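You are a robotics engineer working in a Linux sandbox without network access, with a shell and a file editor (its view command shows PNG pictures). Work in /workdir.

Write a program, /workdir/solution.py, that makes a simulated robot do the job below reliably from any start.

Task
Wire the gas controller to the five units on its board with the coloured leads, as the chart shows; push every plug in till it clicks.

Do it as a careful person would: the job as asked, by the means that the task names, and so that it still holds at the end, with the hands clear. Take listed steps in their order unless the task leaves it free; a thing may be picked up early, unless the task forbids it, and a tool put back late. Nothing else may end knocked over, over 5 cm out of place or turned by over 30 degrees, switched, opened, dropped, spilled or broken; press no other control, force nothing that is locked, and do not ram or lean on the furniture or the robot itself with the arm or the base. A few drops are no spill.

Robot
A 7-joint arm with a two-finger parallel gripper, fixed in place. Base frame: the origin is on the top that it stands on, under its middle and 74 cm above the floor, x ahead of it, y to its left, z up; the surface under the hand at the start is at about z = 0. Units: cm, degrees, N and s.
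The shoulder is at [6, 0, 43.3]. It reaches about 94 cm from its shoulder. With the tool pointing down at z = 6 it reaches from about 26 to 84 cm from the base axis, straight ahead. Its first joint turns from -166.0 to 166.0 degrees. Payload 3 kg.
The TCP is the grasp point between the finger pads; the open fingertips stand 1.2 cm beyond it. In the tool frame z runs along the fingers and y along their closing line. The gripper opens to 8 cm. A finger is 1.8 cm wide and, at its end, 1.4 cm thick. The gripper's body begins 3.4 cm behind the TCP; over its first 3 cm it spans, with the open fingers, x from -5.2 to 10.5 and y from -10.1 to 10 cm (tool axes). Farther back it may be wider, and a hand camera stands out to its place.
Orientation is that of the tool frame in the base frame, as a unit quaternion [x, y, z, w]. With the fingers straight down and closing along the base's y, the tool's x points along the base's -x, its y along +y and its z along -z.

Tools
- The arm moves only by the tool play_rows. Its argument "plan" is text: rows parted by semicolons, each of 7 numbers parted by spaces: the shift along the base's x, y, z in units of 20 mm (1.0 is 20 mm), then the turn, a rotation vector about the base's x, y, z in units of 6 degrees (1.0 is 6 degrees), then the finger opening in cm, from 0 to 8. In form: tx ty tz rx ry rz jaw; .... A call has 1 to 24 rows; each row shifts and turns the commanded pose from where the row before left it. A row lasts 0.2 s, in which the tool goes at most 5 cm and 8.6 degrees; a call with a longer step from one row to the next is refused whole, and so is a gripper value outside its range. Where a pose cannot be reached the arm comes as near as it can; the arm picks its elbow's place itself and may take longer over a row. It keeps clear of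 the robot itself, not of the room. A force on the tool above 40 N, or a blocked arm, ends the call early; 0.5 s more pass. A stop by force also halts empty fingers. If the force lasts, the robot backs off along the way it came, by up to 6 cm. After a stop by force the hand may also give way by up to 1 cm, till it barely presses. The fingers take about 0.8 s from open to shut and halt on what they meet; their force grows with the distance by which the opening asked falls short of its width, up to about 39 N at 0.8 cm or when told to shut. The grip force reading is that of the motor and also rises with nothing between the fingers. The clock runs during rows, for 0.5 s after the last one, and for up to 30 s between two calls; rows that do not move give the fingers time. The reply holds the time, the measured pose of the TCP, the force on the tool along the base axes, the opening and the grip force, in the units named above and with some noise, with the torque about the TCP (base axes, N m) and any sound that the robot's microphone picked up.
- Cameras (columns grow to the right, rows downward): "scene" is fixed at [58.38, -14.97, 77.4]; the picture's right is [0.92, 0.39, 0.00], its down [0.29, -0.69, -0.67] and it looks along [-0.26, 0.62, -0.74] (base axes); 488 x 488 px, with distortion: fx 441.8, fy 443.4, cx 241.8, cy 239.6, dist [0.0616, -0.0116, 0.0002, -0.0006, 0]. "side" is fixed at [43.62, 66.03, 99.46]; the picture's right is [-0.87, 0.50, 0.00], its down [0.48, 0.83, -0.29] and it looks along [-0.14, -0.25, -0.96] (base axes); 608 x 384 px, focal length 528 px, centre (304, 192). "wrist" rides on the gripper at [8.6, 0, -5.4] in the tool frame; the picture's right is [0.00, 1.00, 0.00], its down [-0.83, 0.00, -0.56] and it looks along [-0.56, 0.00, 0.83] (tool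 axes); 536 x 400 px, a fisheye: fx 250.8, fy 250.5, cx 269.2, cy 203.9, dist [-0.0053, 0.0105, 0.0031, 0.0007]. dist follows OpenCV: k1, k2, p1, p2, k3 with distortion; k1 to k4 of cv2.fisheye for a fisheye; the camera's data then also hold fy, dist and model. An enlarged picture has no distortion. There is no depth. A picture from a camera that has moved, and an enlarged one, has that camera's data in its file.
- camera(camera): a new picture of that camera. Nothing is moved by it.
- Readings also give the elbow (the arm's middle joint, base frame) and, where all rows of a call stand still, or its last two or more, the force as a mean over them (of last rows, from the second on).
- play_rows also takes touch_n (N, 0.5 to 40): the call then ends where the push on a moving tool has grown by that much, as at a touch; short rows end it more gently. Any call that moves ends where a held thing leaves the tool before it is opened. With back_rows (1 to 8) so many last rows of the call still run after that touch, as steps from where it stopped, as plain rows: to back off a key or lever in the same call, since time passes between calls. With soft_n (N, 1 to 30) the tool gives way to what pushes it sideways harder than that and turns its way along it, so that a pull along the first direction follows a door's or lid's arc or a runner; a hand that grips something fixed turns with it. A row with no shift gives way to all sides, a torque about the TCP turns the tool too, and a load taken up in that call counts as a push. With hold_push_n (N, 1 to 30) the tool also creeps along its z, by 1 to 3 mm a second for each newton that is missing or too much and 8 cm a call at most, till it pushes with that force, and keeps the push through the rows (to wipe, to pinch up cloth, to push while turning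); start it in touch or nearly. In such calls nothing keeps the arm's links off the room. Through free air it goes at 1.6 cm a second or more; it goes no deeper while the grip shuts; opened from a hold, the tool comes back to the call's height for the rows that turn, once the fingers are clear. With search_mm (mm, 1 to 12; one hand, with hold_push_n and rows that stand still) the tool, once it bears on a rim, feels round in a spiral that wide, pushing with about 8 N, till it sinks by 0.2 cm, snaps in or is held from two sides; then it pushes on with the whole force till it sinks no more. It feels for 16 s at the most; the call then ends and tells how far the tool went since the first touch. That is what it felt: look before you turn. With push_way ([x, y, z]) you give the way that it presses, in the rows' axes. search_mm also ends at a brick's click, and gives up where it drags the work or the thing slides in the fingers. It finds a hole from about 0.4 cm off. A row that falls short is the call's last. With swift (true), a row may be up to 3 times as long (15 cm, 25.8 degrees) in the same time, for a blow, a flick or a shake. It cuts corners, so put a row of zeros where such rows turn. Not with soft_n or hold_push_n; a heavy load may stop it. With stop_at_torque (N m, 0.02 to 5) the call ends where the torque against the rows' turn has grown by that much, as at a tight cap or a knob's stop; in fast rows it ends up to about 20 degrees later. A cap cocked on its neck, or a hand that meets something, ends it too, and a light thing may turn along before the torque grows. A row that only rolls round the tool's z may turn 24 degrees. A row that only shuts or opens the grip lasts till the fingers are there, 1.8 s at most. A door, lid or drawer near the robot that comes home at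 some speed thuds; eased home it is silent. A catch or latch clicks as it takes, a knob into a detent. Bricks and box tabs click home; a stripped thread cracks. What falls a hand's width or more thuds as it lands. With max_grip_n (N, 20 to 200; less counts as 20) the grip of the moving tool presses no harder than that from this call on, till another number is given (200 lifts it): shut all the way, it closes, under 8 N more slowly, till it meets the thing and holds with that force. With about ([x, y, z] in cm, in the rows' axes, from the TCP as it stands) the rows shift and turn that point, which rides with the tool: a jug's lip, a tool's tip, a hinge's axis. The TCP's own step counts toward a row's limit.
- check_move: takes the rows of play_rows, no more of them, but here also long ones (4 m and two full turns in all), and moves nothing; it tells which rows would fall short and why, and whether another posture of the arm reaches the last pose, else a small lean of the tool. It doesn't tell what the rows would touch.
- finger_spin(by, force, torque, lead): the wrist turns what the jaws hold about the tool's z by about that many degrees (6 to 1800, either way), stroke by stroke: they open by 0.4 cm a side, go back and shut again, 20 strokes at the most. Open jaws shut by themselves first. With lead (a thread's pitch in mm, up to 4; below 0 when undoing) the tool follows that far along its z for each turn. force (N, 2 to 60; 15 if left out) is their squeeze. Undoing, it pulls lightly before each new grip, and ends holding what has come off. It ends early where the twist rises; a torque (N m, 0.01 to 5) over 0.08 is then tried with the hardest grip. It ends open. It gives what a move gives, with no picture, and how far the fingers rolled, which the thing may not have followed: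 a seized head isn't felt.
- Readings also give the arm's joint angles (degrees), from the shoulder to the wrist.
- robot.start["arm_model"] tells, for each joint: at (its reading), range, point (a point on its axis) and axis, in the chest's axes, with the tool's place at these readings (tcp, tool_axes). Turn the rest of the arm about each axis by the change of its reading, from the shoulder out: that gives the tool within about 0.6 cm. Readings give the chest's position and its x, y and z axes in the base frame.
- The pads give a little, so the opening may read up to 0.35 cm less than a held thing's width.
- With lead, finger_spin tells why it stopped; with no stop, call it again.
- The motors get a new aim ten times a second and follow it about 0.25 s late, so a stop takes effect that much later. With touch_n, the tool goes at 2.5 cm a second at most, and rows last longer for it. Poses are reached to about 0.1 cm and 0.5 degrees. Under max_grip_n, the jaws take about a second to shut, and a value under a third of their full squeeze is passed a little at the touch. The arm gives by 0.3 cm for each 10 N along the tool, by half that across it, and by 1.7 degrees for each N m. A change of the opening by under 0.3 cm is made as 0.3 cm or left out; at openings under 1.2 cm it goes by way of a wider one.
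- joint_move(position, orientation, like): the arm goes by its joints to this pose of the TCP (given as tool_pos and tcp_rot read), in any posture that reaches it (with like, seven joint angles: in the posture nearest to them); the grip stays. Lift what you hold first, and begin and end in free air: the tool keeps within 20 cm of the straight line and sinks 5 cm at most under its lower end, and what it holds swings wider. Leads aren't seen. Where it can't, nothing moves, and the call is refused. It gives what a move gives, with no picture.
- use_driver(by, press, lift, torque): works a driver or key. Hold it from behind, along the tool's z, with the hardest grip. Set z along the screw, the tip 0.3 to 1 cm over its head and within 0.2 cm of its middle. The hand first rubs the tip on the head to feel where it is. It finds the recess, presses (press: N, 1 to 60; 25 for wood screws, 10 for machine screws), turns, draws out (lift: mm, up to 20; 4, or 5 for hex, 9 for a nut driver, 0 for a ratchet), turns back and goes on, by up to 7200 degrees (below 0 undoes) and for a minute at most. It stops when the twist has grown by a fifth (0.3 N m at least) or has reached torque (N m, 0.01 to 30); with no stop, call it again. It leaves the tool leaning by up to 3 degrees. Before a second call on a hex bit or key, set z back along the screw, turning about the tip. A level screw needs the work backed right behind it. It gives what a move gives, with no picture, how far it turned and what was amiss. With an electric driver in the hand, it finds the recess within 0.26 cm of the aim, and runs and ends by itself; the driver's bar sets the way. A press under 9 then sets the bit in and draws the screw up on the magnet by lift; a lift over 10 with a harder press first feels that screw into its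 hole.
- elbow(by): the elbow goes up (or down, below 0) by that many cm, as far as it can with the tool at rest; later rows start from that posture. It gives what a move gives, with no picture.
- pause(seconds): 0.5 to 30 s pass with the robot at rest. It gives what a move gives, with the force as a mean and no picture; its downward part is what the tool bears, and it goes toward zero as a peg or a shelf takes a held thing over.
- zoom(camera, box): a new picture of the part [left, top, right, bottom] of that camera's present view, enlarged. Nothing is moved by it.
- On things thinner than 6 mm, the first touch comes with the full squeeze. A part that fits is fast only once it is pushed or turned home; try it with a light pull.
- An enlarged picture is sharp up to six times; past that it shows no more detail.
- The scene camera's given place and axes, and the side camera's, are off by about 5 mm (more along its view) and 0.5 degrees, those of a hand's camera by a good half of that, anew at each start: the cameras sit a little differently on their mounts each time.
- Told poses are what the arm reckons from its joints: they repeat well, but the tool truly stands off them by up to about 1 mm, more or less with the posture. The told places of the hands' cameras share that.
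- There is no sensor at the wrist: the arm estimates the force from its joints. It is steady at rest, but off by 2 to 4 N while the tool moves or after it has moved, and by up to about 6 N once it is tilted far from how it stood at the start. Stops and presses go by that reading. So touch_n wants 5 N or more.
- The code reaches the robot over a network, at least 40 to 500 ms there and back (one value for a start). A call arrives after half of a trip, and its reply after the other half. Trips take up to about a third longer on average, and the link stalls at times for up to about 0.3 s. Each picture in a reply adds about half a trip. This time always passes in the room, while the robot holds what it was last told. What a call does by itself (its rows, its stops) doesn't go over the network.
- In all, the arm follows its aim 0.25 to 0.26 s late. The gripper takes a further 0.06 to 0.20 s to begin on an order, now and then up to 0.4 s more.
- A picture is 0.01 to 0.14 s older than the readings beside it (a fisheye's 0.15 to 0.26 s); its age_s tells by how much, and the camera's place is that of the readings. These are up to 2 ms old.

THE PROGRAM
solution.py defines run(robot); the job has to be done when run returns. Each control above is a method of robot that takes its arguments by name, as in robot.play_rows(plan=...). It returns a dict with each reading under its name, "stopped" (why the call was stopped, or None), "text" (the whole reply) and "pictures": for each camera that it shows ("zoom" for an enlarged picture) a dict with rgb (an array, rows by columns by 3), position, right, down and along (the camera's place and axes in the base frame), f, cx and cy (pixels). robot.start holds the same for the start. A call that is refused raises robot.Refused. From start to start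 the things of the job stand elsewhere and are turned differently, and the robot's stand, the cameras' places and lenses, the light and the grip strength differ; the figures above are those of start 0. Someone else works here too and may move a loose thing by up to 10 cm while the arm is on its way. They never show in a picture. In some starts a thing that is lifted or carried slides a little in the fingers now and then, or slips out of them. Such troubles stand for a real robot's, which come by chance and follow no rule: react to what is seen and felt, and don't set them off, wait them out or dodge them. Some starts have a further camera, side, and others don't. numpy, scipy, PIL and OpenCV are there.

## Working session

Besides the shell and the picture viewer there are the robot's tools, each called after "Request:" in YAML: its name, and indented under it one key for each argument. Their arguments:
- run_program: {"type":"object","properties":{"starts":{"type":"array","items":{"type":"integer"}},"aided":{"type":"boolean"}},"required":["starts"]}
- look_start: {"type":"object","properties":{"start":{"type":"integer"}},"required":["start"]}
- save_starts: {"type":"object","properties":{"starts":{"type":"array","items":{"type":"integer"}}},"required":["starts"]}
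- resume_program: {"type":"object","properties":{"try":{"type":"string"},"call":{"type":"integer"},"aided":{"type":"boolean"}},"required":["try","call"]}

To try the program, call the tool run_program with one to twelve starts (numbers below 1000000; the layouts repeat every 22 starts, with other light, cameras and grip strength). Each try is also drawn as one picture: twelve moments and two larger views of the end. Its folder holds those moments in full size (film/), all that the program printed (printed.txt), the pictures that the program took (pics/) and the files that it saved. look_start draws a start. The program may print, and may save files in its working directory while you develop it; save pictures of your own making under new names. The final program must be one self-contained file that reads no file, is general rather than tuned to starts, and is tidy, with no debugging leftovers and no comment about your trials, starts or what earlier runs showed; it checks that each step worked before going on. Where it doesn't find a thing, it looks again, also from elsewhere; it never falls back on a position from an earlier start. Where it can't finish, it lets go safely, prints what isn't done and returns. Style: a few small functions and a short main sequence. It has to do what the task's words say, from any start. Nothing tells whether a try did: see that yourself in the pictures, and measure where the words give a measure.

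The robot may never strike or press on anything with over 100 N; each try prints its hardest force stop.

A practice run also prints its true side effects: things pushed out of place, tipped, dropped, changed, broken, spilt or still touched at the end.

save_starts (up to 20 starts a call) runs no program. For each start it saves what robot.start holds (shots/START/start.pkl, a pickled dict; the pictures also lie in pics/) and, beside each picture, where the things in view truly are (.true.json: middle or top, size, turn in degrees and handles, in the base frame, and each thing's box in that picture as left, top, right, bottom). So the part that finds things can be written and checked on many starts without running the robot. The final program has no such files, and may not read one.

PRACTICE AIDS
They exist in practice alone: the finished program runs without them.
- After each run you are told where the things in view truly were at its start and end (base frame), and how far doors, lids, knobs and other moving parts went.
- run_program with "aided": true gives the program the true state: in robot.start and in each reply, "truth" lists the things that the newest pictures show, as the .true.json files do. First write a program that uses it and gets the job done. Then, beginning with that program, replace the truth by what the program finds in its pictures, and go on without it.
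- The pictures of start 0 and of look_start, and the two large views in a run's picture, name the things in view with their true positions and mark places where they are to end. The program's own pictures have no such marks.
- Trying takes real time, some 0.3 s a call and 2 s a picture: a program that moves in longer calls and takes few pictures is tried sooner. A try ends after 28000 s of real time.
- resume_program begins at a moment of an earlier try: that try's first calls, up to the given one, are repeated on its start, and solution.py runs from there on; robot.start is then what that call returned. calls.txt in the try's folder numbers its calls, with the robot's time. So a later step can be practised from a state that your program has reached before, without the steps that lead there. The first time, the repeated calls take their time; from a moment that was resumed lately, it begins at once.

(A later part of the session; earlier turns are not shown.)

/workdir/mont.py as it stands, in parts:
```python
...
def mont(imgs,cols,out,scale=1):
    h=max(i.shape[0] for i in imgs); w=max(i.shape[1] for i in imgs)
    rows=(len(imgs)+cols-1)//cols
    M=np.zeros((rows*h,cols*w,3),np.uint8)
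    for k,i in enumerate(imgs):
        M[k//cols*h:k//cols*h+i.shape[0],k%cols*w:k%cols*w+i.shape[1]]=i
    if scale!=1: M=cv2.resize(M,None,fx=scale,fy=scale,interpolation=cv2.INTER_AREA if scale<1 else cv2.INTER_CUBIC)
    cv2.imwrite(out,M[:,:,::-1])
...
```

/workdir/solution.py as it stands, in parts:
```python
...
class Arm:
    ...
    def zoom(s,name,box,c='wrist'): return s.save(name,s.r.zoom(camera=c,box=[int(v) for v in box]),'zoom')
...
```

```bash
cd /workdir; mkdir -p src; cat > src/00_head.py <<'E'
"""Wire the gas controller to its five units as the chart shows.

Lengths are in cm and angles in degrees. A pose is a pair (position, rotation matrix).
"""
import itertools

import cv2
import numpy as np
from scipy import ndimage
from scipy.optimize import least_squares, linear_sum_assignment
from scipy.spatial.transform import Rotation

UP = np.array([0.0, 0.0, 1.0])
E
cat > src/10_geo.py <<'E'


# ---------------------------------------------------------------- geometry

def turn(axis, degrees):
    return Rotation.from_euler(axis, degrees, degrees=True).as_matrix()


def heading(v):
    return np.degrees(np.arctan2(v[1], v[0]))


def wrap(degrees):
    return (degrees + 180.0) % 360.0 - 180.0


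def grid(*axes):
    return np.stack(np.meshgrid(*axes, indexing='ij'), -1).astype(float)


def project(pic, points):
    """Pixels (column, row) of base-frame points in a picture."""
    c = (np.asarray(points, float) - pic['position']) @ np.array([pic['right'], pic['down'], pic['along']]).T
    if pic.get('model') == 'fisheye':
        r = np.hypot(c[..., 0], c[..., 1]) + 1e-9
        t = np.arctan2(r, c[..., 2])
        scale = t * np.polyval([*pic['dist'][::-1], 1], t * t) / r
    else:
        scale = 1 / np.maximum(c[..., 2], 1e-3)
        if pic.get('model'):
            r2 = np.minimum((c[..., 0] ** 2 + c[..., 1] ** 2) * scale ** 2, 1.0)
            scale = scale * (1 + pic['dist'][0] * r2 + pic['dist'][1] * r2 ** 2)
    return c[..., :2] * scale[..., None] * [pic['f'], pic.get('fy', pic['f'])] + [pic['cx'], pic['cy']]


def sample(pic, points, image=None):
    """What the picture shows at a 2-D array of points; zero outside it."""
    uv = np.clip(project(pic, points), -9, 9999).astype(np.float32)
    image = pic['rgb'] if image is None else image
    return cv2.remap(image.astype(np.float32), uv[..., 0], uv[..., 1], cv2.INTER_LINEAR)
E
cat > src/30_area.py <<'E'


def find_work_area(pics):
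    """Middle of the leads and the direction across them, away from the robot, from the fixed cameras."""
    table = grid(np.arange(-95, 95, 0.25), np.arange(-95, 95, 0.25), [0.4])[:, :, 0]
    found = []
    for pic in pics:
        r, g, b = np.log(pic['rgb'] + 8.0).transpose(2, 0, 1)
        r0, g0, b0 = np.log(cv2.medianBlur(np.ascontiguousarray(pic['rgb']), 21) + 8.0).transpose(2, 0, 1)
        on_top = (r0 - g0 > 0.22) & (r0 - g0 > 1.2 * (g0 - b0))
        lead = ndimage.binary_erosion(on_top, iterations=3) & ((r0 - g0) - (r - g) > 0.35) & (np.maximum(g, b) > r + 0.1)
        found.append(table[sample(pic, table, lead) > 0.5])
    points = np.concatenate(found)
    if len(points) < 100:
        return None
    for _ in range(3):
        middle = np.median(points, 0)
        across, along = np.linalg.eigh(np.cov(points[:, :2].T))[1].T
        off = (points - middle)[:, :2]
        points = points[(abs(off @ along) < 45) & (abs(off @ across) < 25)]
    middle = points.mean(0)
    return middle, heading(across * np.sign(across @ middle[:2]))
E
cat src/00* src/10* src/30* > lib.py; python3 - <<'E'
from lib import *
import pickle
for s in range(40):
    d=pickle.load(open(f'shots/{s}/start.pkl','rb'))['pictures']
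    o=[find_work_area([d[c] for c in cs]) for cs in(['scene'],['scene','side'])]
    print(s,[(x[0][:2].round(0).tolist(),round(x[1])) if x else None for x in o],end='; ')
E
```

```text
0 [([36.0, 36.0], -24), ([35.0, 37.0], -10)]; 1 [([27.0, 47.0], -8), ([30.0, 47.0], 2)]; 2 [([33.0, 35.0], -26), ([32.0, 36.0], -18)]; 3 [([41.0, 43.0], -31), ([29.0, 30.0], 4)]; 4 [([37.0, -35.0], -118), ([38.0, -37.0], -116)]; 5 [([38.0, 41.0], 19), ([37.0, 45.0], 19)]; 6 [None, ([36.0, 48.0], 39)]; 7 [([39.0, -33.0], -79), ([42.0, -34.0], -83)]; 8 [([38.0, 47.0], -34), ([31.0, 45.0], -24)]; 9 [([30.0, 46.0], -9), ([32.0, 55.0], -9)]; 10 [([33.0, 39.0], 12), ([34.0, 39.0], 12)]; 11 [([43.0, 57.0], -24), ([43.0, 57.0], -23)]; 12 [([28.0, 29.0], 5), ([27.0, 32.0], 5)]; 13 [([35.0, 41.0], 9), ([35.0, 40.0], 9)]; 14 [([38.0, 38.0], -37), ([39.0, 39.0], -30)]; 15 [([32.0, 37.0], 8), ([33.0, 37.0], 5)]; 16 [([35.0, 36.0], -12), ([37.0, 38.0], -8)]; 17 [([37.0, 35.0], -26), ([38.0, 39.0], -15)]; 18 [([36.0, 52.0], 31), ([38.0, 50.0], 31)]; 19 [([25.0, 17.0], -1), ([26.0, 25.0], -5)]; 20 [([49.0, -36.0], -91), ([54.0, -36.0], -88)]; 21 [([40.0, 39.0], -21), ([39.0, 35.0], -24)]; 22 [([26.0, 34.0], 2), ([30.0, 30.0], 5)]; 23 [([31.0, 42.0], -7), ([30.0, 50.0], -2)]; 24 [([33.0, 33.0], -28), ([28.0, 29.0], -24)]; 25 [([34.0, 34.0], 22), ([34.0, 34.0], 22)]; 26 [([40.0, -36.0], -116), ([45.0, -38.0], -115)]; 27 [([35.0, 28.0], 7), ([36.0, 36.0], 10)]; 28 [([39.0, 62.0], -6), ([39.0, 62.0], 0)]; 29 [([41.0, -35.0], -79), ([41.0, -36.0], -81)]; 30 [([32.0, 48.0], 23), ([34.0, 45.0], 10)]; 31 [([31.0, 48.0], -7), ([31.0, 46.0], -8)]; 32 [([37.0, 28.0], 1), ([38.0, 32.0], 2)]; 33 [([31.0, 49.0], -8), ([27.0, 45.0], -9)]; 34 [([27.0, 28.0], 5), ([28.0, 32.0], 6)]; 35 [([36.0, 39.0], -5), ([37.0, 40.0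], -1)]; 36 [([36.0, 38.0], -24), ([35.0, 46.0], -5)]; 37 [([38.0, 55.0], -10), ([33.0, 34.0], -4)]; 38 [([39.0, 33.0], -29), ([34.0, 36.0], -20)]; 39 [([42.0, 37.0], 16), ([32.0, 31.0], -19)]; 
```

```bash
cd /workdir; cat > src/30_area.py <<'E'


def board_guesses(pics):
    """Likely poses of the board, best first, from its outline and colours in the fixed cameras."""
    span, near = np.arange(-100.0, 101), grid(np.arange(-40, 41), np.arange(-40, 41))
    maps = np.zeros((4, len(span), len(span)), np.float32)
    for pic in pics:
        r, g, b = np.log(cv2.blur(pic['rgb'], (3, 3)) + 8.0).transpose(2, 0, 1)
        red = (r - g > 0.2) & (r - g > 1.3 * (g - b))
        if not red.any():
            continue
        wood = (g - b > 0.35) & (r - g > 0.18) & ~red
        grey, light = (abs(r - g) < 0.2) & (abs(g - b) < 0.3), g - np.median(g[red])
        for k, (mask, z) in enumerate([(red, 0), (wood, BOARD_TOP), (grey & (light > 0.2), UNIT_TOP), (light < -0.2, UNIT_TOP)]):
            maps[k] += sample(pic, grid(span, span, [z])[:, :, 0], mask)
    guesses = []
    for yaw in range(-180, 180, 4):
        u, v = (near @ turn('z', yaw)[:2, :2]).transpose(2, 0, 1)
        board = (u > -10) & (u < 0) & (abs(v - 2) < 32)
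        front = (u > 1) & (u < 20) & (abs(v - 2) < 34)
        box = board & (u > -8) & (abs(v) < 8)
        units = board & (u > -4) & (abs(v) > 12)
        kernels = [front / front.sum() - board / board.sum(), 2 * board / board.sum(), box / box.sum(), units / units.sum()]
        score = sum(cv2.filter2D(m, -1, k, borderType=cv2.BORDER_CONSTANT) for m, k in zip(maps, kernels))
        i, j = np.unravel_index(score.argmax(), score.shape)
        guesses.append((score[i, j], np.array([span[i], span[j], 0.0]), yaw))
    best = []
    for score, origin, yaw in sorted(guesses, key=lambda g: -g[0]):
        if all(np.linalg.norm(origin - o) > 12 or abs(wrap(yaw - y)) > 20 for o, y, _ in best):
            best.append((origin, yaw, score))
    return best[:3]
E
echo "BOARD_TOP, UNIT_TOP = 1.2, 5.2" >> src/00_head.py
cat src/00* src/10* src/30* > lib.py; time python3 - <<'E'
from lib import *
import pickle
for s in range(40):
    d=pickle.load(open(f'shots/{s}/start.pkl','rb'))['pictures']
    o=[board_guesses([d[c] for c in cs]) for cs in(['scene'],['scene','side'])]
    print(s,[(int(x[0][0][0]),int(x[0][0][1]),x[0][1],round(float(x[0][2]),1),round(float(x[1][2]),1)) for x in o],end='; ' if s%2==0 else '\n')
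E
```

```text
0 [(20, 45, 0, 2.7, 1.8), (19, 45, 0, 5.6, 3.7)]; 1 [(21, 44, 0, 2.9, 1.9), (21, 44, 0, 5.8, 3.7)]
2 [(22, 45, 0, 2.5, 2.1), (21, 45, 0, 5.0, 4.1)]; 3 [(22, 42, 0, 2.8, 1.9), (21, 44, 0, 5.2, 3.7)]
4 [(50, -21, -88, 2.7, 2.1), (49, -21, -88, 4.9, 3.9)]; 5 [(20, 46, 0, 2.7, 2.4), (19, 46, 0, 5.4, 4.5)]
6 [(20, 44, 0, 2.4, 2.0), (20, 44, 0, 5.0, 3.6)]; 7 [(50, -20, -88, 2.5, 2.1), (50, -21, -88, 5.0, 3.4)]
8 [(19, 45, 0, 2.8, 1.9), (20, 45, 0, 5.2, 4.0)]; 9 [(20, 44, 0, 2.5, 2.1), (20, 44, 0, 5.1, 3.8)]
10 [(21, 44, 0, 2.6, 2.2), (20, 44, 0, 5.3, 3.7)]; 11 [(20, 45, 0, 2.6, 1.9), (20, 45, 0, 4.8, 3.5)]
12 [(19, 45, 0, 2.9, 2.2), (21, 45, 0, 5.1, 3.9)]; 13 [(21, 46, 0, 2.7, 2.2), (21, 44, 0, 5.4, 3.6)]
14 [(21, 46, 0, 2.6, 2.1), (19, 46, 0, 5.3, 4.3)]; 15 [(24, 7, -20, 2.4, 2.2), (20, 45, 0, 4.4, 3.9)]
16 [(19, 46, 0, 2.7, 2.1), (19, 46, 0, 5.7, 3.9)]; 17 [(22, 45, 0, 2.7, 2.2), (21, 45, 0, 5.5, 3.8)]
18 [(20, 44, 0, 2.9, 1.8), (19, 44, 0, 5.6, 3.7)]; 19 [(20, 46, 0, 2.5, 2.2), (22, 46, 4, 4.6, 3.7)]
20 [(44, -21, -92, 2.5, 2.3), (45, -21, -88, 4.6, 3.9)]; 21 [(21, 45, 0, 2.8, 2.2), (21, 45, 0, 5.3, 3.8)]
22 [(21, 46, 0, 2.6, 2.0), (22, 45, 0, 5.2, 3.8)]; 23 [(20, 46, 0, 2.7, 2.1), (20, 46, 0, 5.2, 3.8)]
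24 [(19, 44, 0, 3.0, 2.2), (21, 45, 0, 5.4, 3.7)]; 25 [(19, 45, 0, 2.6, 2.4), (19, 45, 0, 5.5, 3.9)]
26 [(51, -21, -88, 2.8, 2.6), (51, -20, -88, 5.3, 3.7)]; 27 [(20, 46, 0, 2.6, 2.1), (20, 44, 0, 5.3, 4.1)]
28 [(20, 44, 0, 2.8, 1.8), (20, 44, 0, 5.6, 3.6)]; 29 [(50, -20, -92, 2.5, 2.1), (49, -20, -92, 5.2, 3.8)]
30 [(21, 45, 0, 2.5, 2.0), (20, 45, 0, 5.2, 4.0)]; 31 [(20, 46, 0, 2.6, 2.1), (21, 46, 0, 4.9, 3.8)]
32 [(21, 45, 0, 2.6, 2.2), (20, 45, 0, 5.2, 4.2)]; 33 [(21, 45, 0, 2.7, 2.2), (21, 44, 0, 5.4, 3.8)]
34 [(20, 46, 0, 2.5, 2.1), (19, 45, 0, 5.2, 3.8)]; 35 [(19, 45, 0, 2.4, 2.1), (21, 45, 0, 4.5, 3.3)]
36 [(22, 45, 0, 2.6, 2.2), (21, 45, 0, 5.1, 3.7)]; 37 [(21, 44, 0, 2.7, 1.8), (21, 44, 0, 5.1, 3.7)]
38 [(21, 46, 0, 2.7, 2.2), (21, 45, 0, 5.1, 3.7)]; 39 [(21, 46, 0, 2.9, 2.3), (21, 45, 0, 5.4, 3.7)]
real	0m56.748s
user	0m56.447s
sys	0m0.252s
```

```bash
cd /workdir; df -h . | tail -1; cat > src/20_hand.py <<'E'


# ---------------------------------------------------------------- the hand

def tool_rotation(angles):
    """Fingers down, camera side toward yaw; roll lifts the side left of that, lean lowers the camera side."""
    return Rotation.from_euler('ZXY', angles, degrees=True).as_matrix() * [1, -1, -1]


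class Hand:
    """The robot, with its commanded pose, its last readings and its corrected hand camera."""

    def __init__(self, robot):
        self.robot, self.now, self.jaw = robot, robot.start, 8.0
        self.lens = robot.start['pictures']['wrist']
        position, rotation = self.pose()
        self.mount = rotation.T @ (self.lens['position'] - position)
        self.mount_axes = np.array([self.lens[k] for k in CAMERA_AXES]) @ rotation
        self.mount_error = np.zeros(6)
        self.shoulder = np.array(robot.start['arm_model']['point'][0])
        self.wrist_range = robot.start['arm_model']['range'][6]
        self.accept_pose()

    def pose(self):
        return np.array(self.now['tool_pos'], float), Rotation.from_quat(self.now['tcp_rot']).as_matrix()

    def force(self):
        return np.array(self.now['ft_force'], float)

    def accept_pose(self):
        self.position, rotation = self.pose()
        self.angles = Rotation.from_matrix(rotation * [1, -1, -1]).as_euler('ZXY', degrees=True)

    def wrist_angle(self, position, yaw):
        """Rough reading of the last joint at a pose, taking the turn that suits the joint's range."""
        swing = wrap(heading(position - self.shoulder) - heading(self.position - self.shoulder))
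        middle = np.mean(self.wrist_range)
        angle = middle + wrap(self.now['joint angles'][6] + swing - (yaw - self.angles[0]) - middle)
        return angle, self.angles[0] + self.now['joint angles'][6] + swing - angle

    def rows(self, poses, step, turn_step):
        """Rows that lead through the poses (position, angles), and the angles that they end at."""
        rows, here, now = [], self.position, self.angles
        for position, angles in poses:
            angles = np.array(angles, float)
            short_way = now[0] + wrap(angles[0] - now[0])
            angles[0] = short_way if abs(short_way - now[0]) < 10 else self.wrist_angle(position, angles[0])[1]
            n = int(np.ceil(max(1, np.linalg.norm(position - here) / step, np.linalg.norm(angles - now) / turn_step)))
            path = [tool_rotation(a) for a in np.linspace(now, angles, n + 1)]
            for a, b in zip(path, path[1:]):
                twist = Rotation.from_matrix(b @ a.T).as_rotvec(degrees=True)
                rows.append(' '.join('%.4f' % v for v in [*(position - here) / n / 2, *twist / 6, self.jaw]))
            here, now = position, angles
        return rows, now

    def can_reach(self, *poses):
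        return 'fall short' not in self.robot.check_move(plan='; '.join(self.rows(poses, 30, 30)[0]))['text']

    def go(self, position, angles=None, step=4.0, turn_step=7.5, **options):
        """Move in a straight line. False if the arm was stopped or fell short."""
        position = np.array(position, float)
        rows, angles = self.rows([(position, self.angles if angles is None else angles)], step, turn_step)
        for part in np.array_split(rows, -(-len(rows) // 24)):
            self.now = self.robot.play_rows(plan='; '.join(part), **options)
            if self.now['stopped'] or 'out of reach' in self.now['text']:
                self.accept_pose()
                return False
        self.position, self.angles = position, angles
        return True

    def grip(self, jaw):
        self.jaw = jaw
        self.go(self.position)
        return self.now['finger_gap']

    def camera_at(self, pose, error):
        shifted = Rotation.from_rotvec(error[3:], degrees=True).apply(self.mount_axes) @ pose[1].T
        return dict(zip(CAMERA_AXES, shifted), position=pose[0] + pose[1] @ (self.mount + error[:3]))

    def corrected(self, pic, error=None):
        """The picture with the camera's place put right by the measured error of its mount."""
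        error = self.mount_error if error is None else error
        told, rotation = pic['told'], pic['pose'][1]
        twist = Rotation.from_rotvec(rotation @ error[3:], degrees=True)
        axes = {k: twist.apply(told[k]) for k in CAMERA_AXES}
        return {**pic, **axes, 'position': told['position'] + rotation @ error[:3]}

    def look(self, at=None, reach=None):
        """A hand-camera picture: the whole view, or enlarged to so many cm around a point."""
        if at is None:
            pic = self.robot.camera(camera='wrist')['pictures']['wrist']
        else:
            view = {**self.lens, **self.camera_at(self.pose(), self.mount_error)}
            half = float(np.clip(view['f'] * np.arctan(reach / np.linalg.norm(at - view['position'])), 45, 150))
            middle = np.clip(project(view, at), half, np.array(view['rgb'].shape[1::-1]) - half)
            box = [int(v) for v in (*(middle - half), *(middle + half))]
            pic = self.robot.zoom(camera='wrist', box=box)['pictures']['zoom']
        return self.corrected({**pic, 'told': pic, 'pose': self.pose()})
E
echo "CAMERA_AXES = ('right', 'down', 'along')" >> src/00_head.py
cat > dev.py <<'E'


# ---- development recorder
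import pickle, traceback
class Rec:
    def __init__(s, robot):
        s.r=robot; s.start=robot.start; s.Refused=robot.Refused; s.log=[('start',{},s.slim(robot.start))]; s.notes=[]
    def slim(s,rep):
        rep=dict(rep); rep['pictures']={c:{**p,'rgb':cv2.imencode('.png',np.ascontiguousarray(p['rgb']))[1]} for c,p in rep.get('pictures',{}).items()}; return rep
    def __getattr__(s,name):
        def call(**k):
            rep=getattr(s.r,name)(**k); s.log.append((name,k,s.slim(rep))); return rep
        return call
_run=run
def run(robot):
    rec=Rec(robot)
    try: _run(rec)
    except Exception: traceback.print_exc(); print(traceback.format_exc())
    finally: pickle.dump(rec.log,open('log.pkl','wb'))
E
cat > rp.py <<'E'
import pickle,cv2,numpy as np
def fat(rep):
    rep=dict(rep); rep['pictures']={c:{**p,'rgb':cv2.imdecode(p['rgb'],1)} for c,p in rep.get('pictures',{}).items()}; return rep
def load(d): return pickle.load(open(d+'/log.pkl','rb'))
def pics(d):
    "all hand pictures of a run, with tool pose and truth"
    from scipy.spatial.transform import Rotation
    out=[];now=None
    for i,(n,k,rep) in enumerate(load(d)):
        if 'tool_pos' in rep: now=rep
        if n=='start': continue
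        for c,p in fat(rep)['pictures'].items():
            if c in('wrist','zoom'):
                out.append({**p,'told':p,'pose':(np.array(now['tool_pos'],float),Rotation.from_quat(now['tcp_rot']).as_matrix()),'truth':rep.get('truth'),'call':i,'kind':c,'gap':now['finger_gap']})
    return out
class Replay:
    class Refused(Exception): pass
    def __init__(s,d): s.log=load(d); s.start=fat(s.log[0][2]); s.i=0
    def __getattr__(s,name):
        def call(**k):
            s.i+=1
            if s.i>=len(s.log) or s.log[s.i][0]!=name: raise KeyboardInterrupt('replay diverged at %d'%s.i)
            return fat(s.log[s.i][2])
        return call
E
cat > collect.py <<'E'

def run(robot):
    h=Hand(robot)
    o,yaw,_=board_guesses([p for c,p in robot.start['pictures'].items() if c!='wrist'])[0]
    B=lambda *p:o+turn('z',yaw)@np.array(p,float)
    def go(*a,**k):
        if not h.go(*a,**k): print('FAIL',a,h.now['text'])
    go([*h.position[:2],36]); go(B(12,0,36),(yaw,0,0))
    go(B(12,2,22),(yaw,0,35)); h.look(B(-22,4,13),24)
    for v,u,z,dy,lean in((0,6,11,0,10),(-22,6,11,0,10),(-12,7,13,-40,0),(12,7,13,35,0),(23,6,11,0,10),(0,0,16,0,-10)):
        p=B(u,v+np.tan(np.radians(dy))*u,z); go(p,(yaw+dy,0,lean)); h.look(B(0,v,3.4),11.5)
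    T={}
    for v in(24,0,-24):
        go(B(9,v,20),(yaw,0,0)); p=h.look()
    for c in ('scene','side'):
        for t in robot.camera(camera=c).get('truth',[]) if c in robot.start['pictures'] else []: T[tuple(t['centre'])]=t
    P=sorted([t for t in T.values() if 'plug' in t['name']],key=lambda t:t['centre'][0]+t['centre'][1])
    for t in P[1:9]:
        c=np.array(t['centre']); y=yaw-90+np.random.uniform(-15,15)
        if h.can_reach((c+[0,0,7],(y,0,0))):
            go(c+[0,0,7],(y,0,0)); h.look(c,4)
E
cat src/* collect.py dev.py > solution.py
```

```text
/dev/vda        252G  1.7G   80G   2% /
```

Request:
run_program:
  starts: [6,8,13,17,18,20,4,9]
  aided: true

```text
start 6: the program ran to its end; ended at 53 s after 46 calls; force stops 0; side effects: none; picture: runs/009_start6/film.png
truly, at the start (base frame, cm): white lead middle [24.6, 35.1, 0.5]; white plug middle [27.4, 13.0, 0.8], turned -152.0 degrees; white plug middle [23.4, 57.6, 0.9], turned 25.0 degrees; green lead middle [43.6, 48.9, 0.3]; green plug middle [46.0, 25.1, 0.8], turned -168.0 degrees; green plug middle [44.1, 72.7, 0.8], turned -3.0 degrees; blue lead middle [28.6, 52.9, 0.5]; blue plug middle [42.8, 36.6, 0.8], turned -117.0 degrees; blue plug middle [25.3, 75.5, 0.8], turned -3.0 degrees; red lead middle [25.3, 44.3, 0.3]; red plug middle [21.2, 20.7, 0.8], turned 175.0 degrees; red plug middle [29.6, 67.9, 0.8], turned -7.0 degrees; yellow lead middle [40.1, 41.1, 0.3]; yellow plug middle [41.4, 17.2, 0.8], turned -175.0 degrees; yellow plug middle [39.1, 65.1, 0.8], turned 3.0 degrees; wiring chart middle [-7.0, 51.2, 13.3], turned 89.0 degrees
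truly, at the end (base frame, cm): white lead middle [24.6, 35.1, 0.5]; white plug middle [27.4, 13.0, 0.8], turned -152.0 degrees; white plug middle [23.4, 57.6, 0.9], turned 25.0 degrees; green lead middle [43.6, 48.9, 0.3]; green plug middle [46.0, 25.1, 0.8], turned -168.0 degrees; green plug middle [44.1, 72.7, 0.8], turned -3.0 degrees; blue lead middle [28.6, 52.9, 0.5]; blue plug middle [42.8, 36.6, 0.8], turned -117.0 degrees; blue plug middle [25.3, 75.5, 0.8], turned -3.0 degrees; red lead middle [25.3, 44.3, 0.3]; red plug middle [21.2, 20.7, 0.8], turned 175.0 degrees; red plug middle [29.6, 67.9, 0.8], turned -7.0 degrees; yellow lead middle [40.1, 41.1, 0.3]; yellow plug middle [41.4, 17.2, 0.8], turned -175.0 degrees; yellow plug middle [39.1, 65.1, 0.8], turned 3.0 degrees

start 8: the program ran to its end; ended at 48 s after 46 calls; force stops 0; side effects: none; picture: runs/009_start8/film.png
truly, at the start (base frame, cm): white lead middle [33.4, 34.0, 0.4]; white plug middle [35.4, 10.1, 0.8], turned -177.0 degrees; white plug middle [30.2, 57.6, 0.8], turned 8.0 degrees; green lead middle [35.4, 40.3, 0.4]; green plug middle [24.6, 19.9, 0.8], turned 136.0 degrees; green plug middle [40.2, 63.5, 0.8], turned -9.0 degrees; blue lead middle [23.3, 45.6, 0.3]; blue plug middle [22.8, 21.7, 0.8], turned 176.0 degrees; blue plug middle [23.4, 69.5, 0.8], turned 0.0 degrees; red lead middle [32.5, 53.3, 0.3]; red plug middle [29.5, 29.7, 0.8], turned 179.0 degrees; red plug middle [35.2, 77.1, 0.8], turned -7.0 degrees; yellow lead middle [41.4, 51.5, 0.3]; yellow plug middle [40.0, 27.6, 0.8], turned 177.0 degrees; yellow plug middle [42.4, 75.4, 0.8], turned 0.0 degrees; wiring chart middle [-4.2, 45.2, 13.3], turned 87.0 degrees
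truly, at the end (base frame, cm): white lead middle [33.4, 34.0, 0.4]; white plug middle [35.4, 10.1, 0.8], turned -177.0 degrees; white plug middle [30.2, 57.6, 0.8], turned 8.0 degrees; green lead middle [35.4, 40.3, 0.4]; green plug middle [24.6, 19.9, 0.8], turned 136.0 degrees; green plug middle [40.2, 63.5, 0.8], turned -9.0 degrees; blue lead middle [23.3, 45.6, 0.3]; blue plug middle [22.8, 21.7, 0.8], turned 176.0 degrees; blue plug middle [23.4, 69.5, 0.8], turned 0.0 degrees; red lead middle [32.5, 53.3, 0.3]; red plug middle [29.5, 29.7, 0.8], turned 179.0 degrees; red plug middle [35.2, 77.1, 0.8], turned -7.0 degrees; yellow lead middle [41.4, 51.5, 0.3]; yellow plug middle [40.0, 27.6, 0.8], turned 177.0 degrees; yellow plug middle [42.4, 75.4, 0.8], turned 0.0 degrees

start 13: the program ran to its end; ended at 40 s after 46 calls; force stops 0; side effects: none; picture: runs/009_start13/film.png
truly, at the start (base frame, cm): white lead middle [35.9, 33.0, 0.3]; white plug middle [33.7, 9.4, 0.8], turned 177.0 degrees; white plug middle [34.6, 56.4, 0.8], turned 16.0 degrees; green lead middle [43.8, 40.0, 0.3]; green plug middle [40.6, 16.3, 0.8], turned 172.0 degrees; green plug middle [47.0, 63.6, 0.8], turned -8.0 degrees; blue lead middle [25.6, 44.7, 0.3]; blue plug middle [25.2, 20.8, 0.8], turned 179.0 degrees; blue plug middle [25.9, 68.6, 0.8], turned -1.0 degrees; red lead middle [29.7, 53.7, 0.3]; red plug middle [30.3, 29.8, 0.8], turned -178.0 degrees; red plug middle [29.0, 77.6, 0.8], turned 2.0 degrees; yellow lead middle [32.5, 41.3, 0.9]; yellow plug middle [31.3, 17.8, 0.9], turned -170.0 degrees; yellow plug middle [38.7, 64.1, 0.8], turned -12.0 degrees
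truly, at the end (base frame, cm): white lead middle [35.9, 33.0, 0.3]; white plug middle [33.7, 9.4, 0.8], turned 177.0 degrees; white plug middle [34.6, 56.4, 0.8], turned 16.0 degrees; green lead middle [43.8, 40.0, 0.3]; green plug middle [40.6, 16.3, 0.8], turned 172.0 degrees; green plug middle [47.0, 63.6, 0.8], turned -8.0 degrees; blue lead middle [25.6, 44.7, 0.3]; blue plug middle [25.2, 20.8, 0.8], turned 179.0 degrees; blue plug middle [25.9, 68.6, 0.8], turned -1.0 degrees; red lead middle [29.7, 53.7, 0.3]; red plug middle [30.3, 29.8, 0.8], turned -178.0 degrees; red plug middle [29.0, 77.6, 0.8], turned 2.0 degrees; yellow lead middle [32.5, 41.3, 0.9]; yellow plug middle [31.3, 17.8, 0.9], turned -170.0 degrees; yellow plug middle [38.7, 64.1, 0.8], turned -12.0 degrees

start 17: the program ran to its end; ended at 51 s after 49 calls; force stops 0; side effects: none; picture: runs/009_start17/film.png
truly, at the start (base frame, cm): white lead middle [33.9, 32.9, 0.5]; white plug middle [38.6, 9.7, 0.8], turned -171.0 degrees; white plug middle [23.5, 53.4, 1.0], turned 41.0 degrees; green lead middle [45.3, 37.8, 0.3]; green plug middle [46.7, 13.9, 0.8], turned -177.0 degrees; green plug middle [43.9, 61.6, 0.8], turned 3.0 degrees; blue lead middle [24.1, 39.5, 0.3]; blue plug middle [22.8, 15.6, 0.8], turned 177.0 degrees; blue plug middle [25.4, 63.3, 0.8], turned -3.0 degrees; red lead middle [31.7, 41.8, 0.3]; red plug middle [31.8, 17.8, 0.8], turned -177.0 degrees; red plug middle [31.4, 65.7, 0.8], turned 4.0 degrees; yellow lead middle [39.9, 38.9, 0.3]; yellow plug middle [42.4, 15.2, 0.8], turned -174.0 degrees; yellow plug middle [37.3, 62.7, 0.8], turned 6.0 degrees
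truly, at the end (base frame, cm): white lead middle [33.9, 32.9, 0.5]; white plug middle [38.6, 9.7, 0.8], turned -171.0 degrees; white plug middle [23.5, 53.4, 1.0], turned 41.0 degrees; green lead middle [45.3, 37.8, 0.3]; green plug middle [46.7, 13.9, 0.8], turned -177.0 degrees; green plug middle [43.9, 61.6, 0.8], turned 3.0 degrees; blue lead middle [24.1, 39.5, 0.3]; blue plug middle [22.8, 15.6, 0.8], turned 177.0 degrees; blue plug middle [25.4, 63.3, 0.8], turned -3.0 degrees; red lead middle [31.7, 41.8, 0.3]; red plug middle [31.8, 17.8, 0.8], turned -177.0 degrees; red plug middle [31.4, 65.7, 0.8], turned 4.0 degrees; yellow lead middle [39.9, 38.9, 0.3]; yellow plug middle [42.4, 15.2, 0.8], turned -174.0 degrees; yellow plug middle [37.3, 62.7, 0.8], turned 6.0 degrees; wiring chart middle [-5.4, 51.3, 13.3], turned 84.0 degrees

start 18: the program ran to its end; ended at 61 s after 46 calls; force stops 0; side effects: none; picture: runs/009_start18/film.png
truly, at the start (base frame, cm): white lead middle [34.6, 41.1, 0.3]; white plug middle [33.6, 17.2, 0.8], turned 178.0 degrees; white plug middle [35.6, 64.9, 0.8], turned -2.0 degrees; green lead middle [45.3, 45.1, 0.3]; green plug middle [43.4, 21.3, 0.8], turned 176.0 degrees; green plug middle [47.1, 68.9, 0.8], turned -4.0 degrees; blue lead middle [23.9, 55.2, 0.7]; blue plug middle [21.7, 31.3, 0.9], turned 94.0 degrees; blue plug middle [25.0, 79.1, 0.9], turned 37.0 degrees; red lead middle [28.2, 48.7, 0.3]; red plug middle [29.2, 24.8, 0.8], turned -178.0 degrees; red plug middle [27.2, 72.6, 0.8], turned 2.0 degrees; yellow lead middle [24.2, 35.0, 0.4]; yellow plug middle [24.4, 11.1, 0.8], turned -177.0 degrees; yellow plug middle [25.7, 58.7, 1.1], turned -7.0 degrees;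 wiring chart middle [-4.9, 53.8, 13.3], turned 92.0 degrees
truly, at the end (base frame, cm): white lead middle [34.6, 41.1, 0.3]; white plug middle [33.6, 17.2, 0.8], turned 178.0 degrees; white plug middle [35.6, 64.9, 0.8], turned -2.0 degrees; green lead middle [45.3, 45.1, 0.3]; green plug middle [43.4, 21.3, 0.8], turned 176.0 degrees; green plug middle [47.1, 68.9, 0.8], turned -4.0 degrees; blue lead middle [23.9, 55.2, 0.7]; blue plug middle [21.7, 31.3, 0.9], turned 94.0 degrees; blue plug middle [25.0, 79.1, 0.9], turned 37.0 degrees; red lead middle [28.2, 48.7, 0.3]; red plug middle [29.2, 24.8, 0.8], turned -178.0 degrees; red plug middle [27.2, 72.6, 0.8], turned 2.0 degrees; yellow lead middle [24.2, 35.0, 0.4]; yellow plug middle [24.4, 11.1, 0.8], turned -177.0 degrees; yellow plug middle [25.7, 58.7, 1.1], turned -7.0 degrees; wiring chart middle [-4.9, 53.8, 13.3], turned 92.0 degrees

start 20: the program ran to its end; ended at 37 s after 40 calls; force stops 0; side effects: none; picture: runs/009_start20/film.png
truly, at the start (base frame, cm): white lead middle [40.0, -31.5, 0.3]; white plug middle [16.1, -29.9, 0.8], turned 86.0 degrees; white plug middle [63.8, -33.0, 0.8], turned -93.0 degrees; green lead middle [54.5, -39.8, 0.4]; green plug middle [30.6, -39.9, 0.8], turned 86.0 degrees; green plug middle [78.3, -38.4, 0.8], turned -86.0 degrees; blue lead middle [44.1, -29.4, 0.7]; blue plug middle [21.9, -24.8, 0.8], turned 90.0 degrees; blue plug middle [65.1, -28.1, 0.9], turned -57.0 degrees; red lead middle [51.6, -25.5, 0.4]; red plug middle [28.2, -23.0, 0.8], turned 70.0 degrees; red plug middle [75.4, -25.7, 0.8], turned -92.0 degrees; yellow lead middle [36.8, -40.4, 0.3]; yellow plug middle [13.2, -43.6, 0.8], turned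 98.0 degrees; yellow plug middle [60.5, -37.3, 0.8], turned -82.0 degrees
truly, at the end (base frame, cm): white lead middle [40.0, -31.5, 0.3]; white plug middle [16.1, -29.9, 0.8], turned 86.0 degrees; white plug middle [63.8, -33.0, 0.8], turned -93.0 degrees; green lead middle [54.5, -39.8, 0.4]; green plug middle [30.6, -39.9, 0.8], turned 86.0 degrees; green plug middle [78.3, -38.4, 0.8], turned -86.0 degrees; blue lead middle [44.1, -29.4, 0.7]; blue plug middle [21.9, -24.8, 0.8], turned 90.0 degrees; blue plug middle [65.1, -28.1, 0.9], turned -57.0 degrees; red lead middle [51.6, -25.5, 0.4]; red plug middle [28.2, -23.0, 0.8], turned 70.0 degrees; red plug middle [75.4, -25.7, 0.8], turned -92.0 degrees; yellow lead middle [36.8, -40.4, 0.3]; yellow plug middle [13.2, -43.6, 0.8], turned 98.0 degrees; yellow plug middle [60.5, -37.3, 0.8], turned -82.0 degrees; wiring chart middle [49.2, 4.2, 13.3], turned 3.0 degrees

start 4: the program ran to its end; ended at 38 s after 46 calls; force stops 0; side effects: none; picture: runs/009_start4/film.png
truly, at the start (base frame, cm): white lead middle [56.8, -22.8, 0.4]; white plug middle [33.4, -23.2, 0.8], turned 99.0 degrees; white plug middle [80.4, -25.6, 0.8], turned -96.0 degrees; green lead middle [42.5, -44.2, 0.3]; green plug middle [18.6, -44.5, 0.8], turned 91.0 degrees; green plug middle [66.4, -44.0, 0.8], turned -89.0 degrees; blue lead middle [36.9, -22.6, 0.4]; blue plug middle [13.3, -19.0, 0.8], turned 77.0 degrees; blue plug middle [60.2, -28.0, 0.8], turned -110.0 degrees; red lead middle [50.5, -24.7, 0.4]; red plug middle [26.9, -23.9, 0.8], turned 81.0 degrees; red plug middle [73.9, -26.6, 0.8], turned -104.0 degrees; yellow lead middle [47.4, -33.1, 0.3]; yellow plug middle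 [23.9, -29.2, 0.8], turned 80.0 degrees; yellow plug middle [71.0, -37.1, 0.8], turned -99.0 degrees
truly, at the end (base frame, cm): white lead middle [56.8, -22.8, 0.4]; white plug middle [33.4, -23.2, 0.8], turned 99.0 degrees; white plug middle [80.4, -25.6, 0.8], turned -96.0 degrees; green lead middle [42.5, -44.2, 0.3]; green plug middle [18.6, -44.5, 0.8], turned 91.0 degrees; green plug middle [66.4, -44.0, 0.8], turned -89.0 degrees; blue lead middle [36.9, -22.6, 0.4]; blue plug middle [13.3, -19.0, 0.8], turned 77.0 degrees; blue plug middle [60.2, -28.0, 0.8], turned -110.0 degrees; red lead middle [50.5, -24.7, 0.4]; red plug middle [26.9, -23.9, 0.8], turned 81.0 degrees; red plug middle [73.9, -26.6, 0.8], turned -104.0 degrees; yellow lead middle [47.4, -33.1, 0.3]; yellow plug middle [23.9, -29.2, 0.8], turned 80.0 degrees; yellow plug middle [71.0, -37.1, 0.8], turned -99.0 degrees; wiring chart middle [46.2, 3.4, 13.3], turned -3.0 degrees

start 9: the program ran to its end; ended at 58 s after 46 calls; force stops 0; side effects: none; picture: runs/009_start9/film.png
truly, at the start (base frame, cm): white lead middle [35.0, 39.9, 0.3]; white plug middle [37.2, 16.1, 0.8], turned -177.0 degrees; white plug middle [30.0, 63.2, 0.8], turned 15.0 degrees; green lead middle [37.4, 53.5, 0.3]; green plug middle [40.5, 29.8, 0.8], turned -173.0 degrees; green plug middle [34.3, 77.2, 0.8], turned 7.0 degrees; blue lead middle [26.6, 53.8, 0.4]; blue plug middle [25.6, 30.2, 0.8], turned -179.0 degrees; blue plug middle [28.5, 77.5, 0.8], turned 0.0 degrees; red lead middle [24.5, 43.2, 0.4]; red plug middle [23.9, 19.4, 0.8], turned -178.0 degrees; red plug middle [26.5, 67.0, 0.8], turned -9.0 degrees; yellow lead middle [30.5, 46.3, 0.3]; yellow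 plug middle [28.2, 22.5, 0.8], turned 174.0 degrees; yellow plug middle [32.9, 70.1, 0.8], turned -6.0 degrees
truly, at the end (base frame, cm): white lead middle [35.0, 39.9, 0.3]; white plug middle [37.2, 16.1, 0.8], turned -177.0 degrees; white plug middle [30.0, 63.2, 0.8], turned 15.0 degrees; green lead middle [37.4, 53.5, 0.3]; green plug middle [40.5, 29.8, 0.8], turned -173.0 degrees; green plug middle [34.3, 77.2, 0.8], turned 7.0 degrees; blue lead middle [26.6, 53.8, 0.4]; blue plug middle [25.6, 30.2, 0.8], turned -179.0 degrees; blue plug middle [28.5, 77.5, 0.8], turned 0.0 degrees; red lead middle [24.5, 43.2, 0.4]; red plug middle [23.9, 19.4, 0.8], turned -178.0 degrees; red plug middle [26.5, 67.0, 0.8], turned -9.0 degrees; yellow lead middle [30.5, 46.3, 0.3]; yellow plug middle [28.2, 22.5, 0.8], turned 174.0 degrees; yellow plug middle [32.9, 70.1, 0.8], turned -6.0 degrees; wiring chart middle [-4.5, 52.0, 13.3], turned 95.0 degrees
```

```bash
cd /workdir; cat runs/009*/printed.txt | head; python3 - <<'E'
from rp import *; from mont import mont
P=pics('runs/009_start18'); Q=pics('runs/009_start4')
mont([p['rgb'] for p in P[:4]+Q[4:7]+[Q[0]]+P[7:10]+[Q[9]]],4,'v/m.png',0.8)
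E
```

```text
(no output)
```

View /workdir/v/m.png

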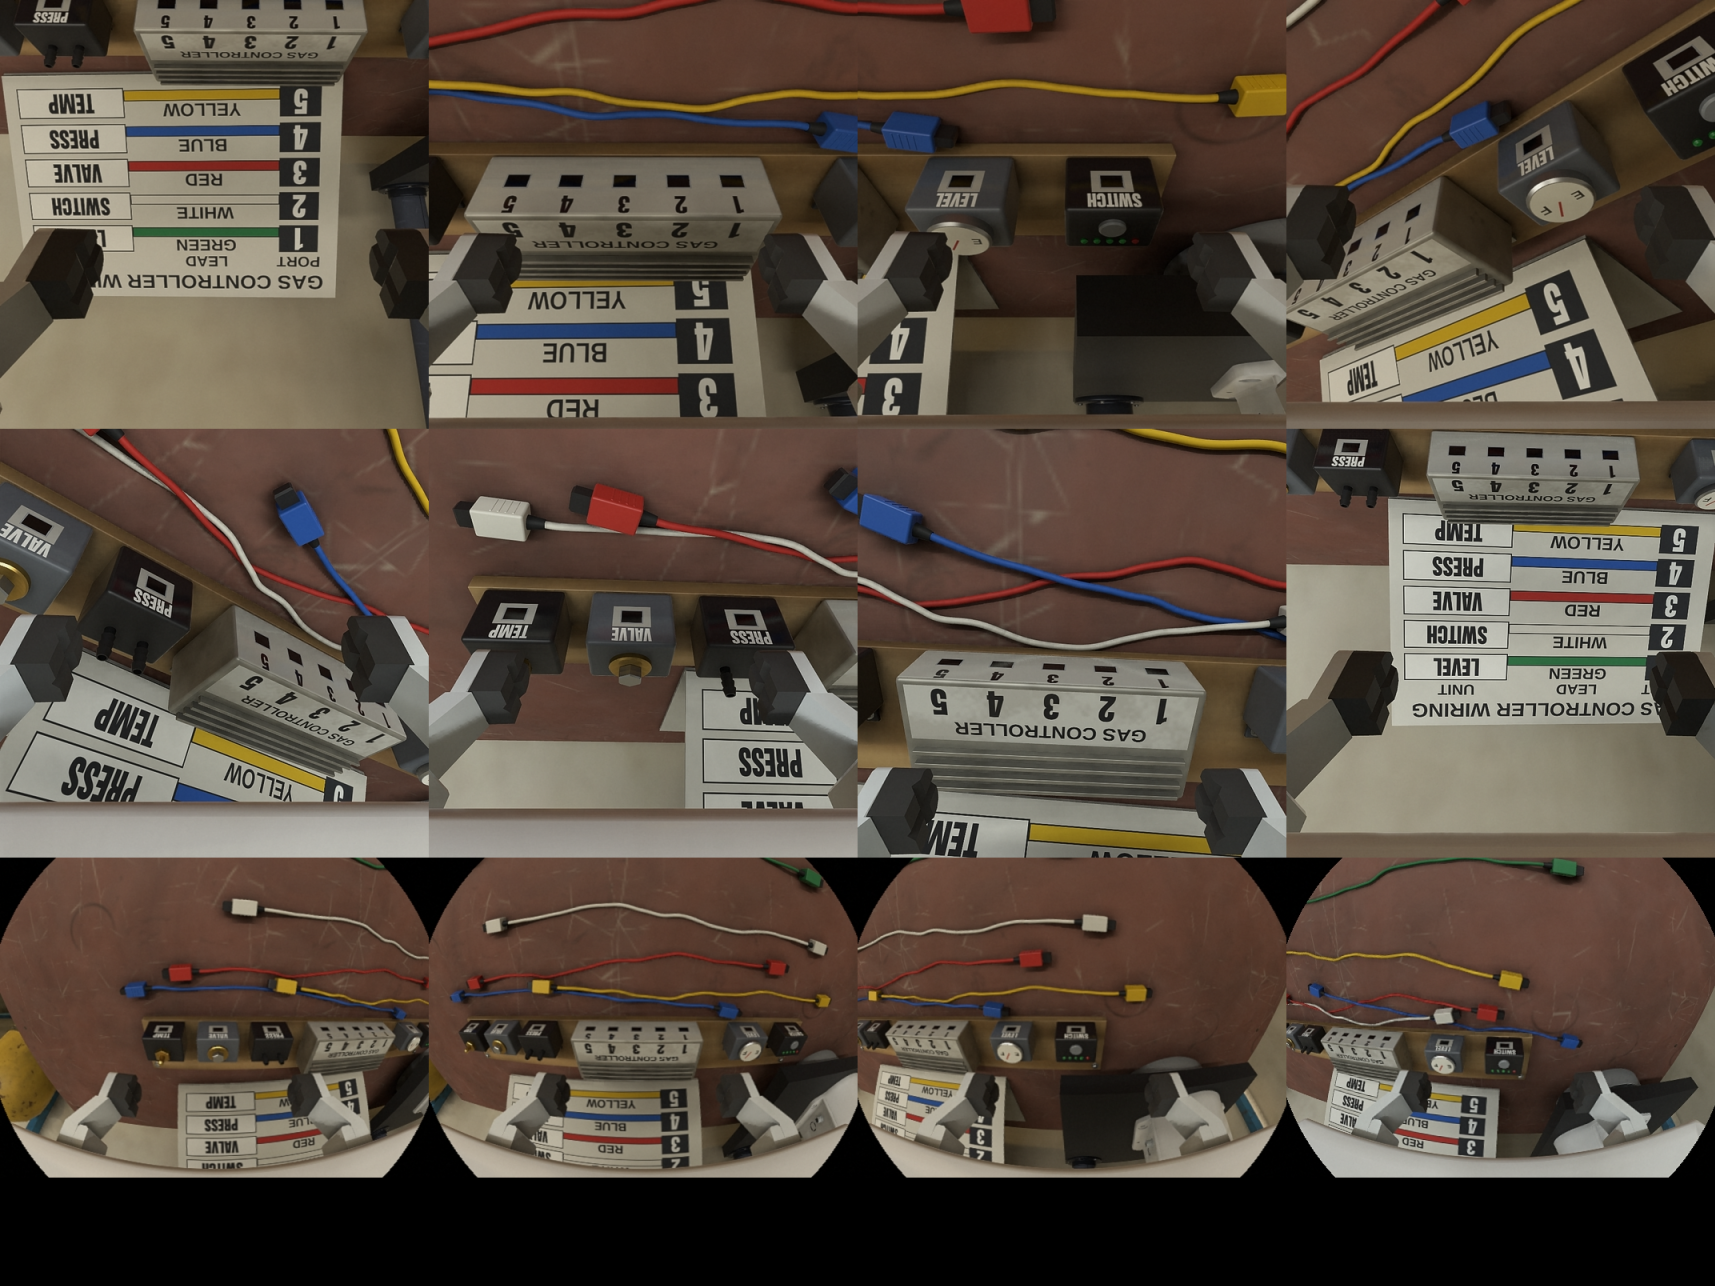

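```bash
cd /workdir; cat >> src/00_head.py <<'E'
SOCKET_Z, SOCKET_SIZE, PORT_PITCH = 3.4, np.array([1.29, 0.9]), 3.2
E
cat > src/35_board.py <<'E'


class Board:
    """Frame at the foot of the middle port: x out of the sockets, y along them, z up."""

    def __init__(self, origin, yaw):
        self.origin, self.yaw, self.axes = np.array(origin, float), yaw, turn('z', yaw)
        self.ports, self.units = [], []

    def to_base(self, points):
        return self.origin + np.asarray(points, float) @ self.axes.T

    def from_base(self, points):
        return (points - self.origin) @ self.axes

    def socket(self, y):
        return self.to_base([0, y, SOCKET_Z])


def socket_pixels(pic, board):
    """Pixels and rough board places of the socket-sized dark rectangles with a pale border."""
    cell = 0.03
    middle = board.from_base(pic['position'] + 20 * pic['along'])[1]
    face = board.to_base(grid([0], np.arange(middle - 18, middle + 18, cell), np.arange(-1, 9, cell))[0])
    grey = cv2.GaussianBlur(sample(pic, face).mean(2), (0, 0), 1.5)
    dark = grey < 0.55 * ndimage.maximum_filter(grey, int(1.5 / cell))
    labels, _ = ndimage.label(ndimage.binary_opening(dark, iterations=2))
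    found = []
    for k, box in enumerate(ndimage.find_objects(labels), 1):
        blob = ndimage.binary_fill_holes(labels[box] == k)
        spread = np.argwhere(blob).std(0) * cell * 12 ** 0.5
        if np.abs(np.log(spread / SOCKET_SIZE + 1e-6)).max() > 0.25 or blob.sum() * cell ** 2 < 0.97 * spread.prod():
            continue
        point = face[box][blob].mean(0)
        ray = point - pic['position']
        found.append((project(pic, point), board.from_base(point + ray * (SOCKET_Z - point[2]) / ray[2])))
    return found


def fit_board(hand, pics, board):
    """Fit the row of sockets and the hand camera's mounting error to the pictures. None if they don't show it."""
    seen = [(pic, pixel, place) for pic in pics for pixel, place in socket_pixels(hand.corrected(pic), board)]
    seen = sorted((s for s in seen if abs(s[2][0]) < 4), key=lambda s: s[2][1])
    if len(seen) < 10:
        return None
    places = np.array([s[2] for s in seen])
    which = np.r_[0, np.cumsum(np.diff(places[:, 1]) > 1.6)]
    if which[-1] != 9:
        return None

    def moved(p):
        return Board(board.to_base([p[6], 0, 0]), board.yaw + p[7])

    def misfit(p):
        errors = [(project(hand.corrected(pic, p[:6]), moved(p).socket(p[8 + k])) - pixel) * 20 / pic['f'] / 0.04
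                  for (pic, pixel, _), k in zip(seen, which)]
        return np.r_[np.ravel(errors), p[:3] / 0.25, p[3:6] / 0.25]

    fit = least_squares(misfit, np.r_[np.zeros(8), [places[which == k, 1].mean() for k in range(10)]], loss='soft_l1')
    row = fit.x[8:]
    first = np.argmin([row[k + 4] - row[k] for k in range(6)])
    if abs(row[first + 4] - row[first] - 4 * PORT_PITCH) > 0.4 or np.median(abs(fit.fun)) > 2:
        return None
    hand.mount_error = fit.x[:6]
    ports = row[first:first + 5]
    board = Board(moved(fit.x).to_base([0, ports.mean(), 0]), board.yaw + fit.x[7])
    board.ports = list(PORT_PITCH * np.arange(-2, 3))
    board.units = [y - ports.mean() for y in row if y not in ports]
    board.dbg = fit, np.bincount(which)
    return board
E
cat src/* > lib.py; cat > t_board.py <<'E'
from lib import *; from rp import *; import glob,sys
np.set_printoptions(precision=2,suppress=True,linewidth=200)
def setup(d,a=1,b=7):
    rb=Replay(d); h=Hand(rb); P=pics(d)
    o,yaw,_=board_guesses([p for c,p in rb.start['pictures'].items() if c!='wrist'])[0]
    B=fit_board(h,P[a:b],Board(o,yaw))
    if B is None: print([[s[1].round(1).tolist() for s in socket_pixels(p,Board(o,yaw))] for p in P[a:b]])
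    else: B=fit_board(h,P[a:b],B)
    return h,B,[h.corrected(p) for p in P]
if __name__=='__main__':
  for d in sorted(glob.glob(sys.argv[1])):
    h,B,P=setup(d)
    if B: print(d,B.origin,round(B.yaw,2),np.array(B.units),h.mount_error,B.dbg[1],'rms',B.dbg[0].fun.std().round(2))
E
python3 t_board.py 'runs/009*'
```

```text
runs/009_start13 [20.06 45.03  0.  ] 0.09 [-25.5  -16.5   15.08  22.59  30.18] [-0.06 -0.02  0.44 -0.14  0.02 -0.01] [1 2 3 3 4 3 3 2 2 1] rms 0.86
runs/009_start17 [20.18 45.17  0.  ] -0.01 [-25.56 -16.55  14.96  22.44  29.96] [ 0.11 -0.23  0.06  0.05 -0.18  0.26] [1 2 3 3 4 3 3 2 2 1] rms 0.41
runs/009_start18 [20.05 44.9   0.  ] -0.1 [-25.49 -16.46  15.06  22.56  30.08] [-0.39  0.15  0.49 -0.03 -0.18 -0.18] [2 2 3 3 3 3 3 2 2 1] rms 0.47
runs/009_start20 [ 45.   -19.99   0.  ] -90.11 [-25.5  -16.48  15.    22.49  29.94] [-0.06 -0.18  0.44 -0.73 -0.59 -0.2 ] [1 2 3 3 4 3 3 2 2 1] rms 0.81
runs/009_start4 [ 49.79 -20.2    0.  ] -90.01 [-25.47 -16.45  15.05  22.59  30.16] [ 0.08  0.23 -0.08 -0.    0.2  -0.47] [1 2 3 3 4 3 3 2 2 1] rms 0.72
runs/009_start6 [20.02 45.04  0.  ] 0.06 [-25.51 -16.5   15.01  22.51  29.99] [ 0.39  0.13  0.04  0.09  0.06 -0.32] [2 2 3 3 2 3 3 2 2 1] rms 0.42
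runs/009_start8 [19.93 45.01  0.  ] 0.27 [-25.57 -16.56  14.98  22.48  29.97] [-0.12  0.2   0.32  0.15 -0.65 -0.07] [1 2 3 3 3 3 3 2 2 1] rms 0.72
runs/009_start9 [20.01 44.88  0.  ] -0.15 [-25.5  -16.47  14.99  22.49  29.97] [ 0.04 -0.01  0.23  0.12 -0.37  0.15] [2 2 3 3 4 3 3 2 2 1] rms 0.42
```

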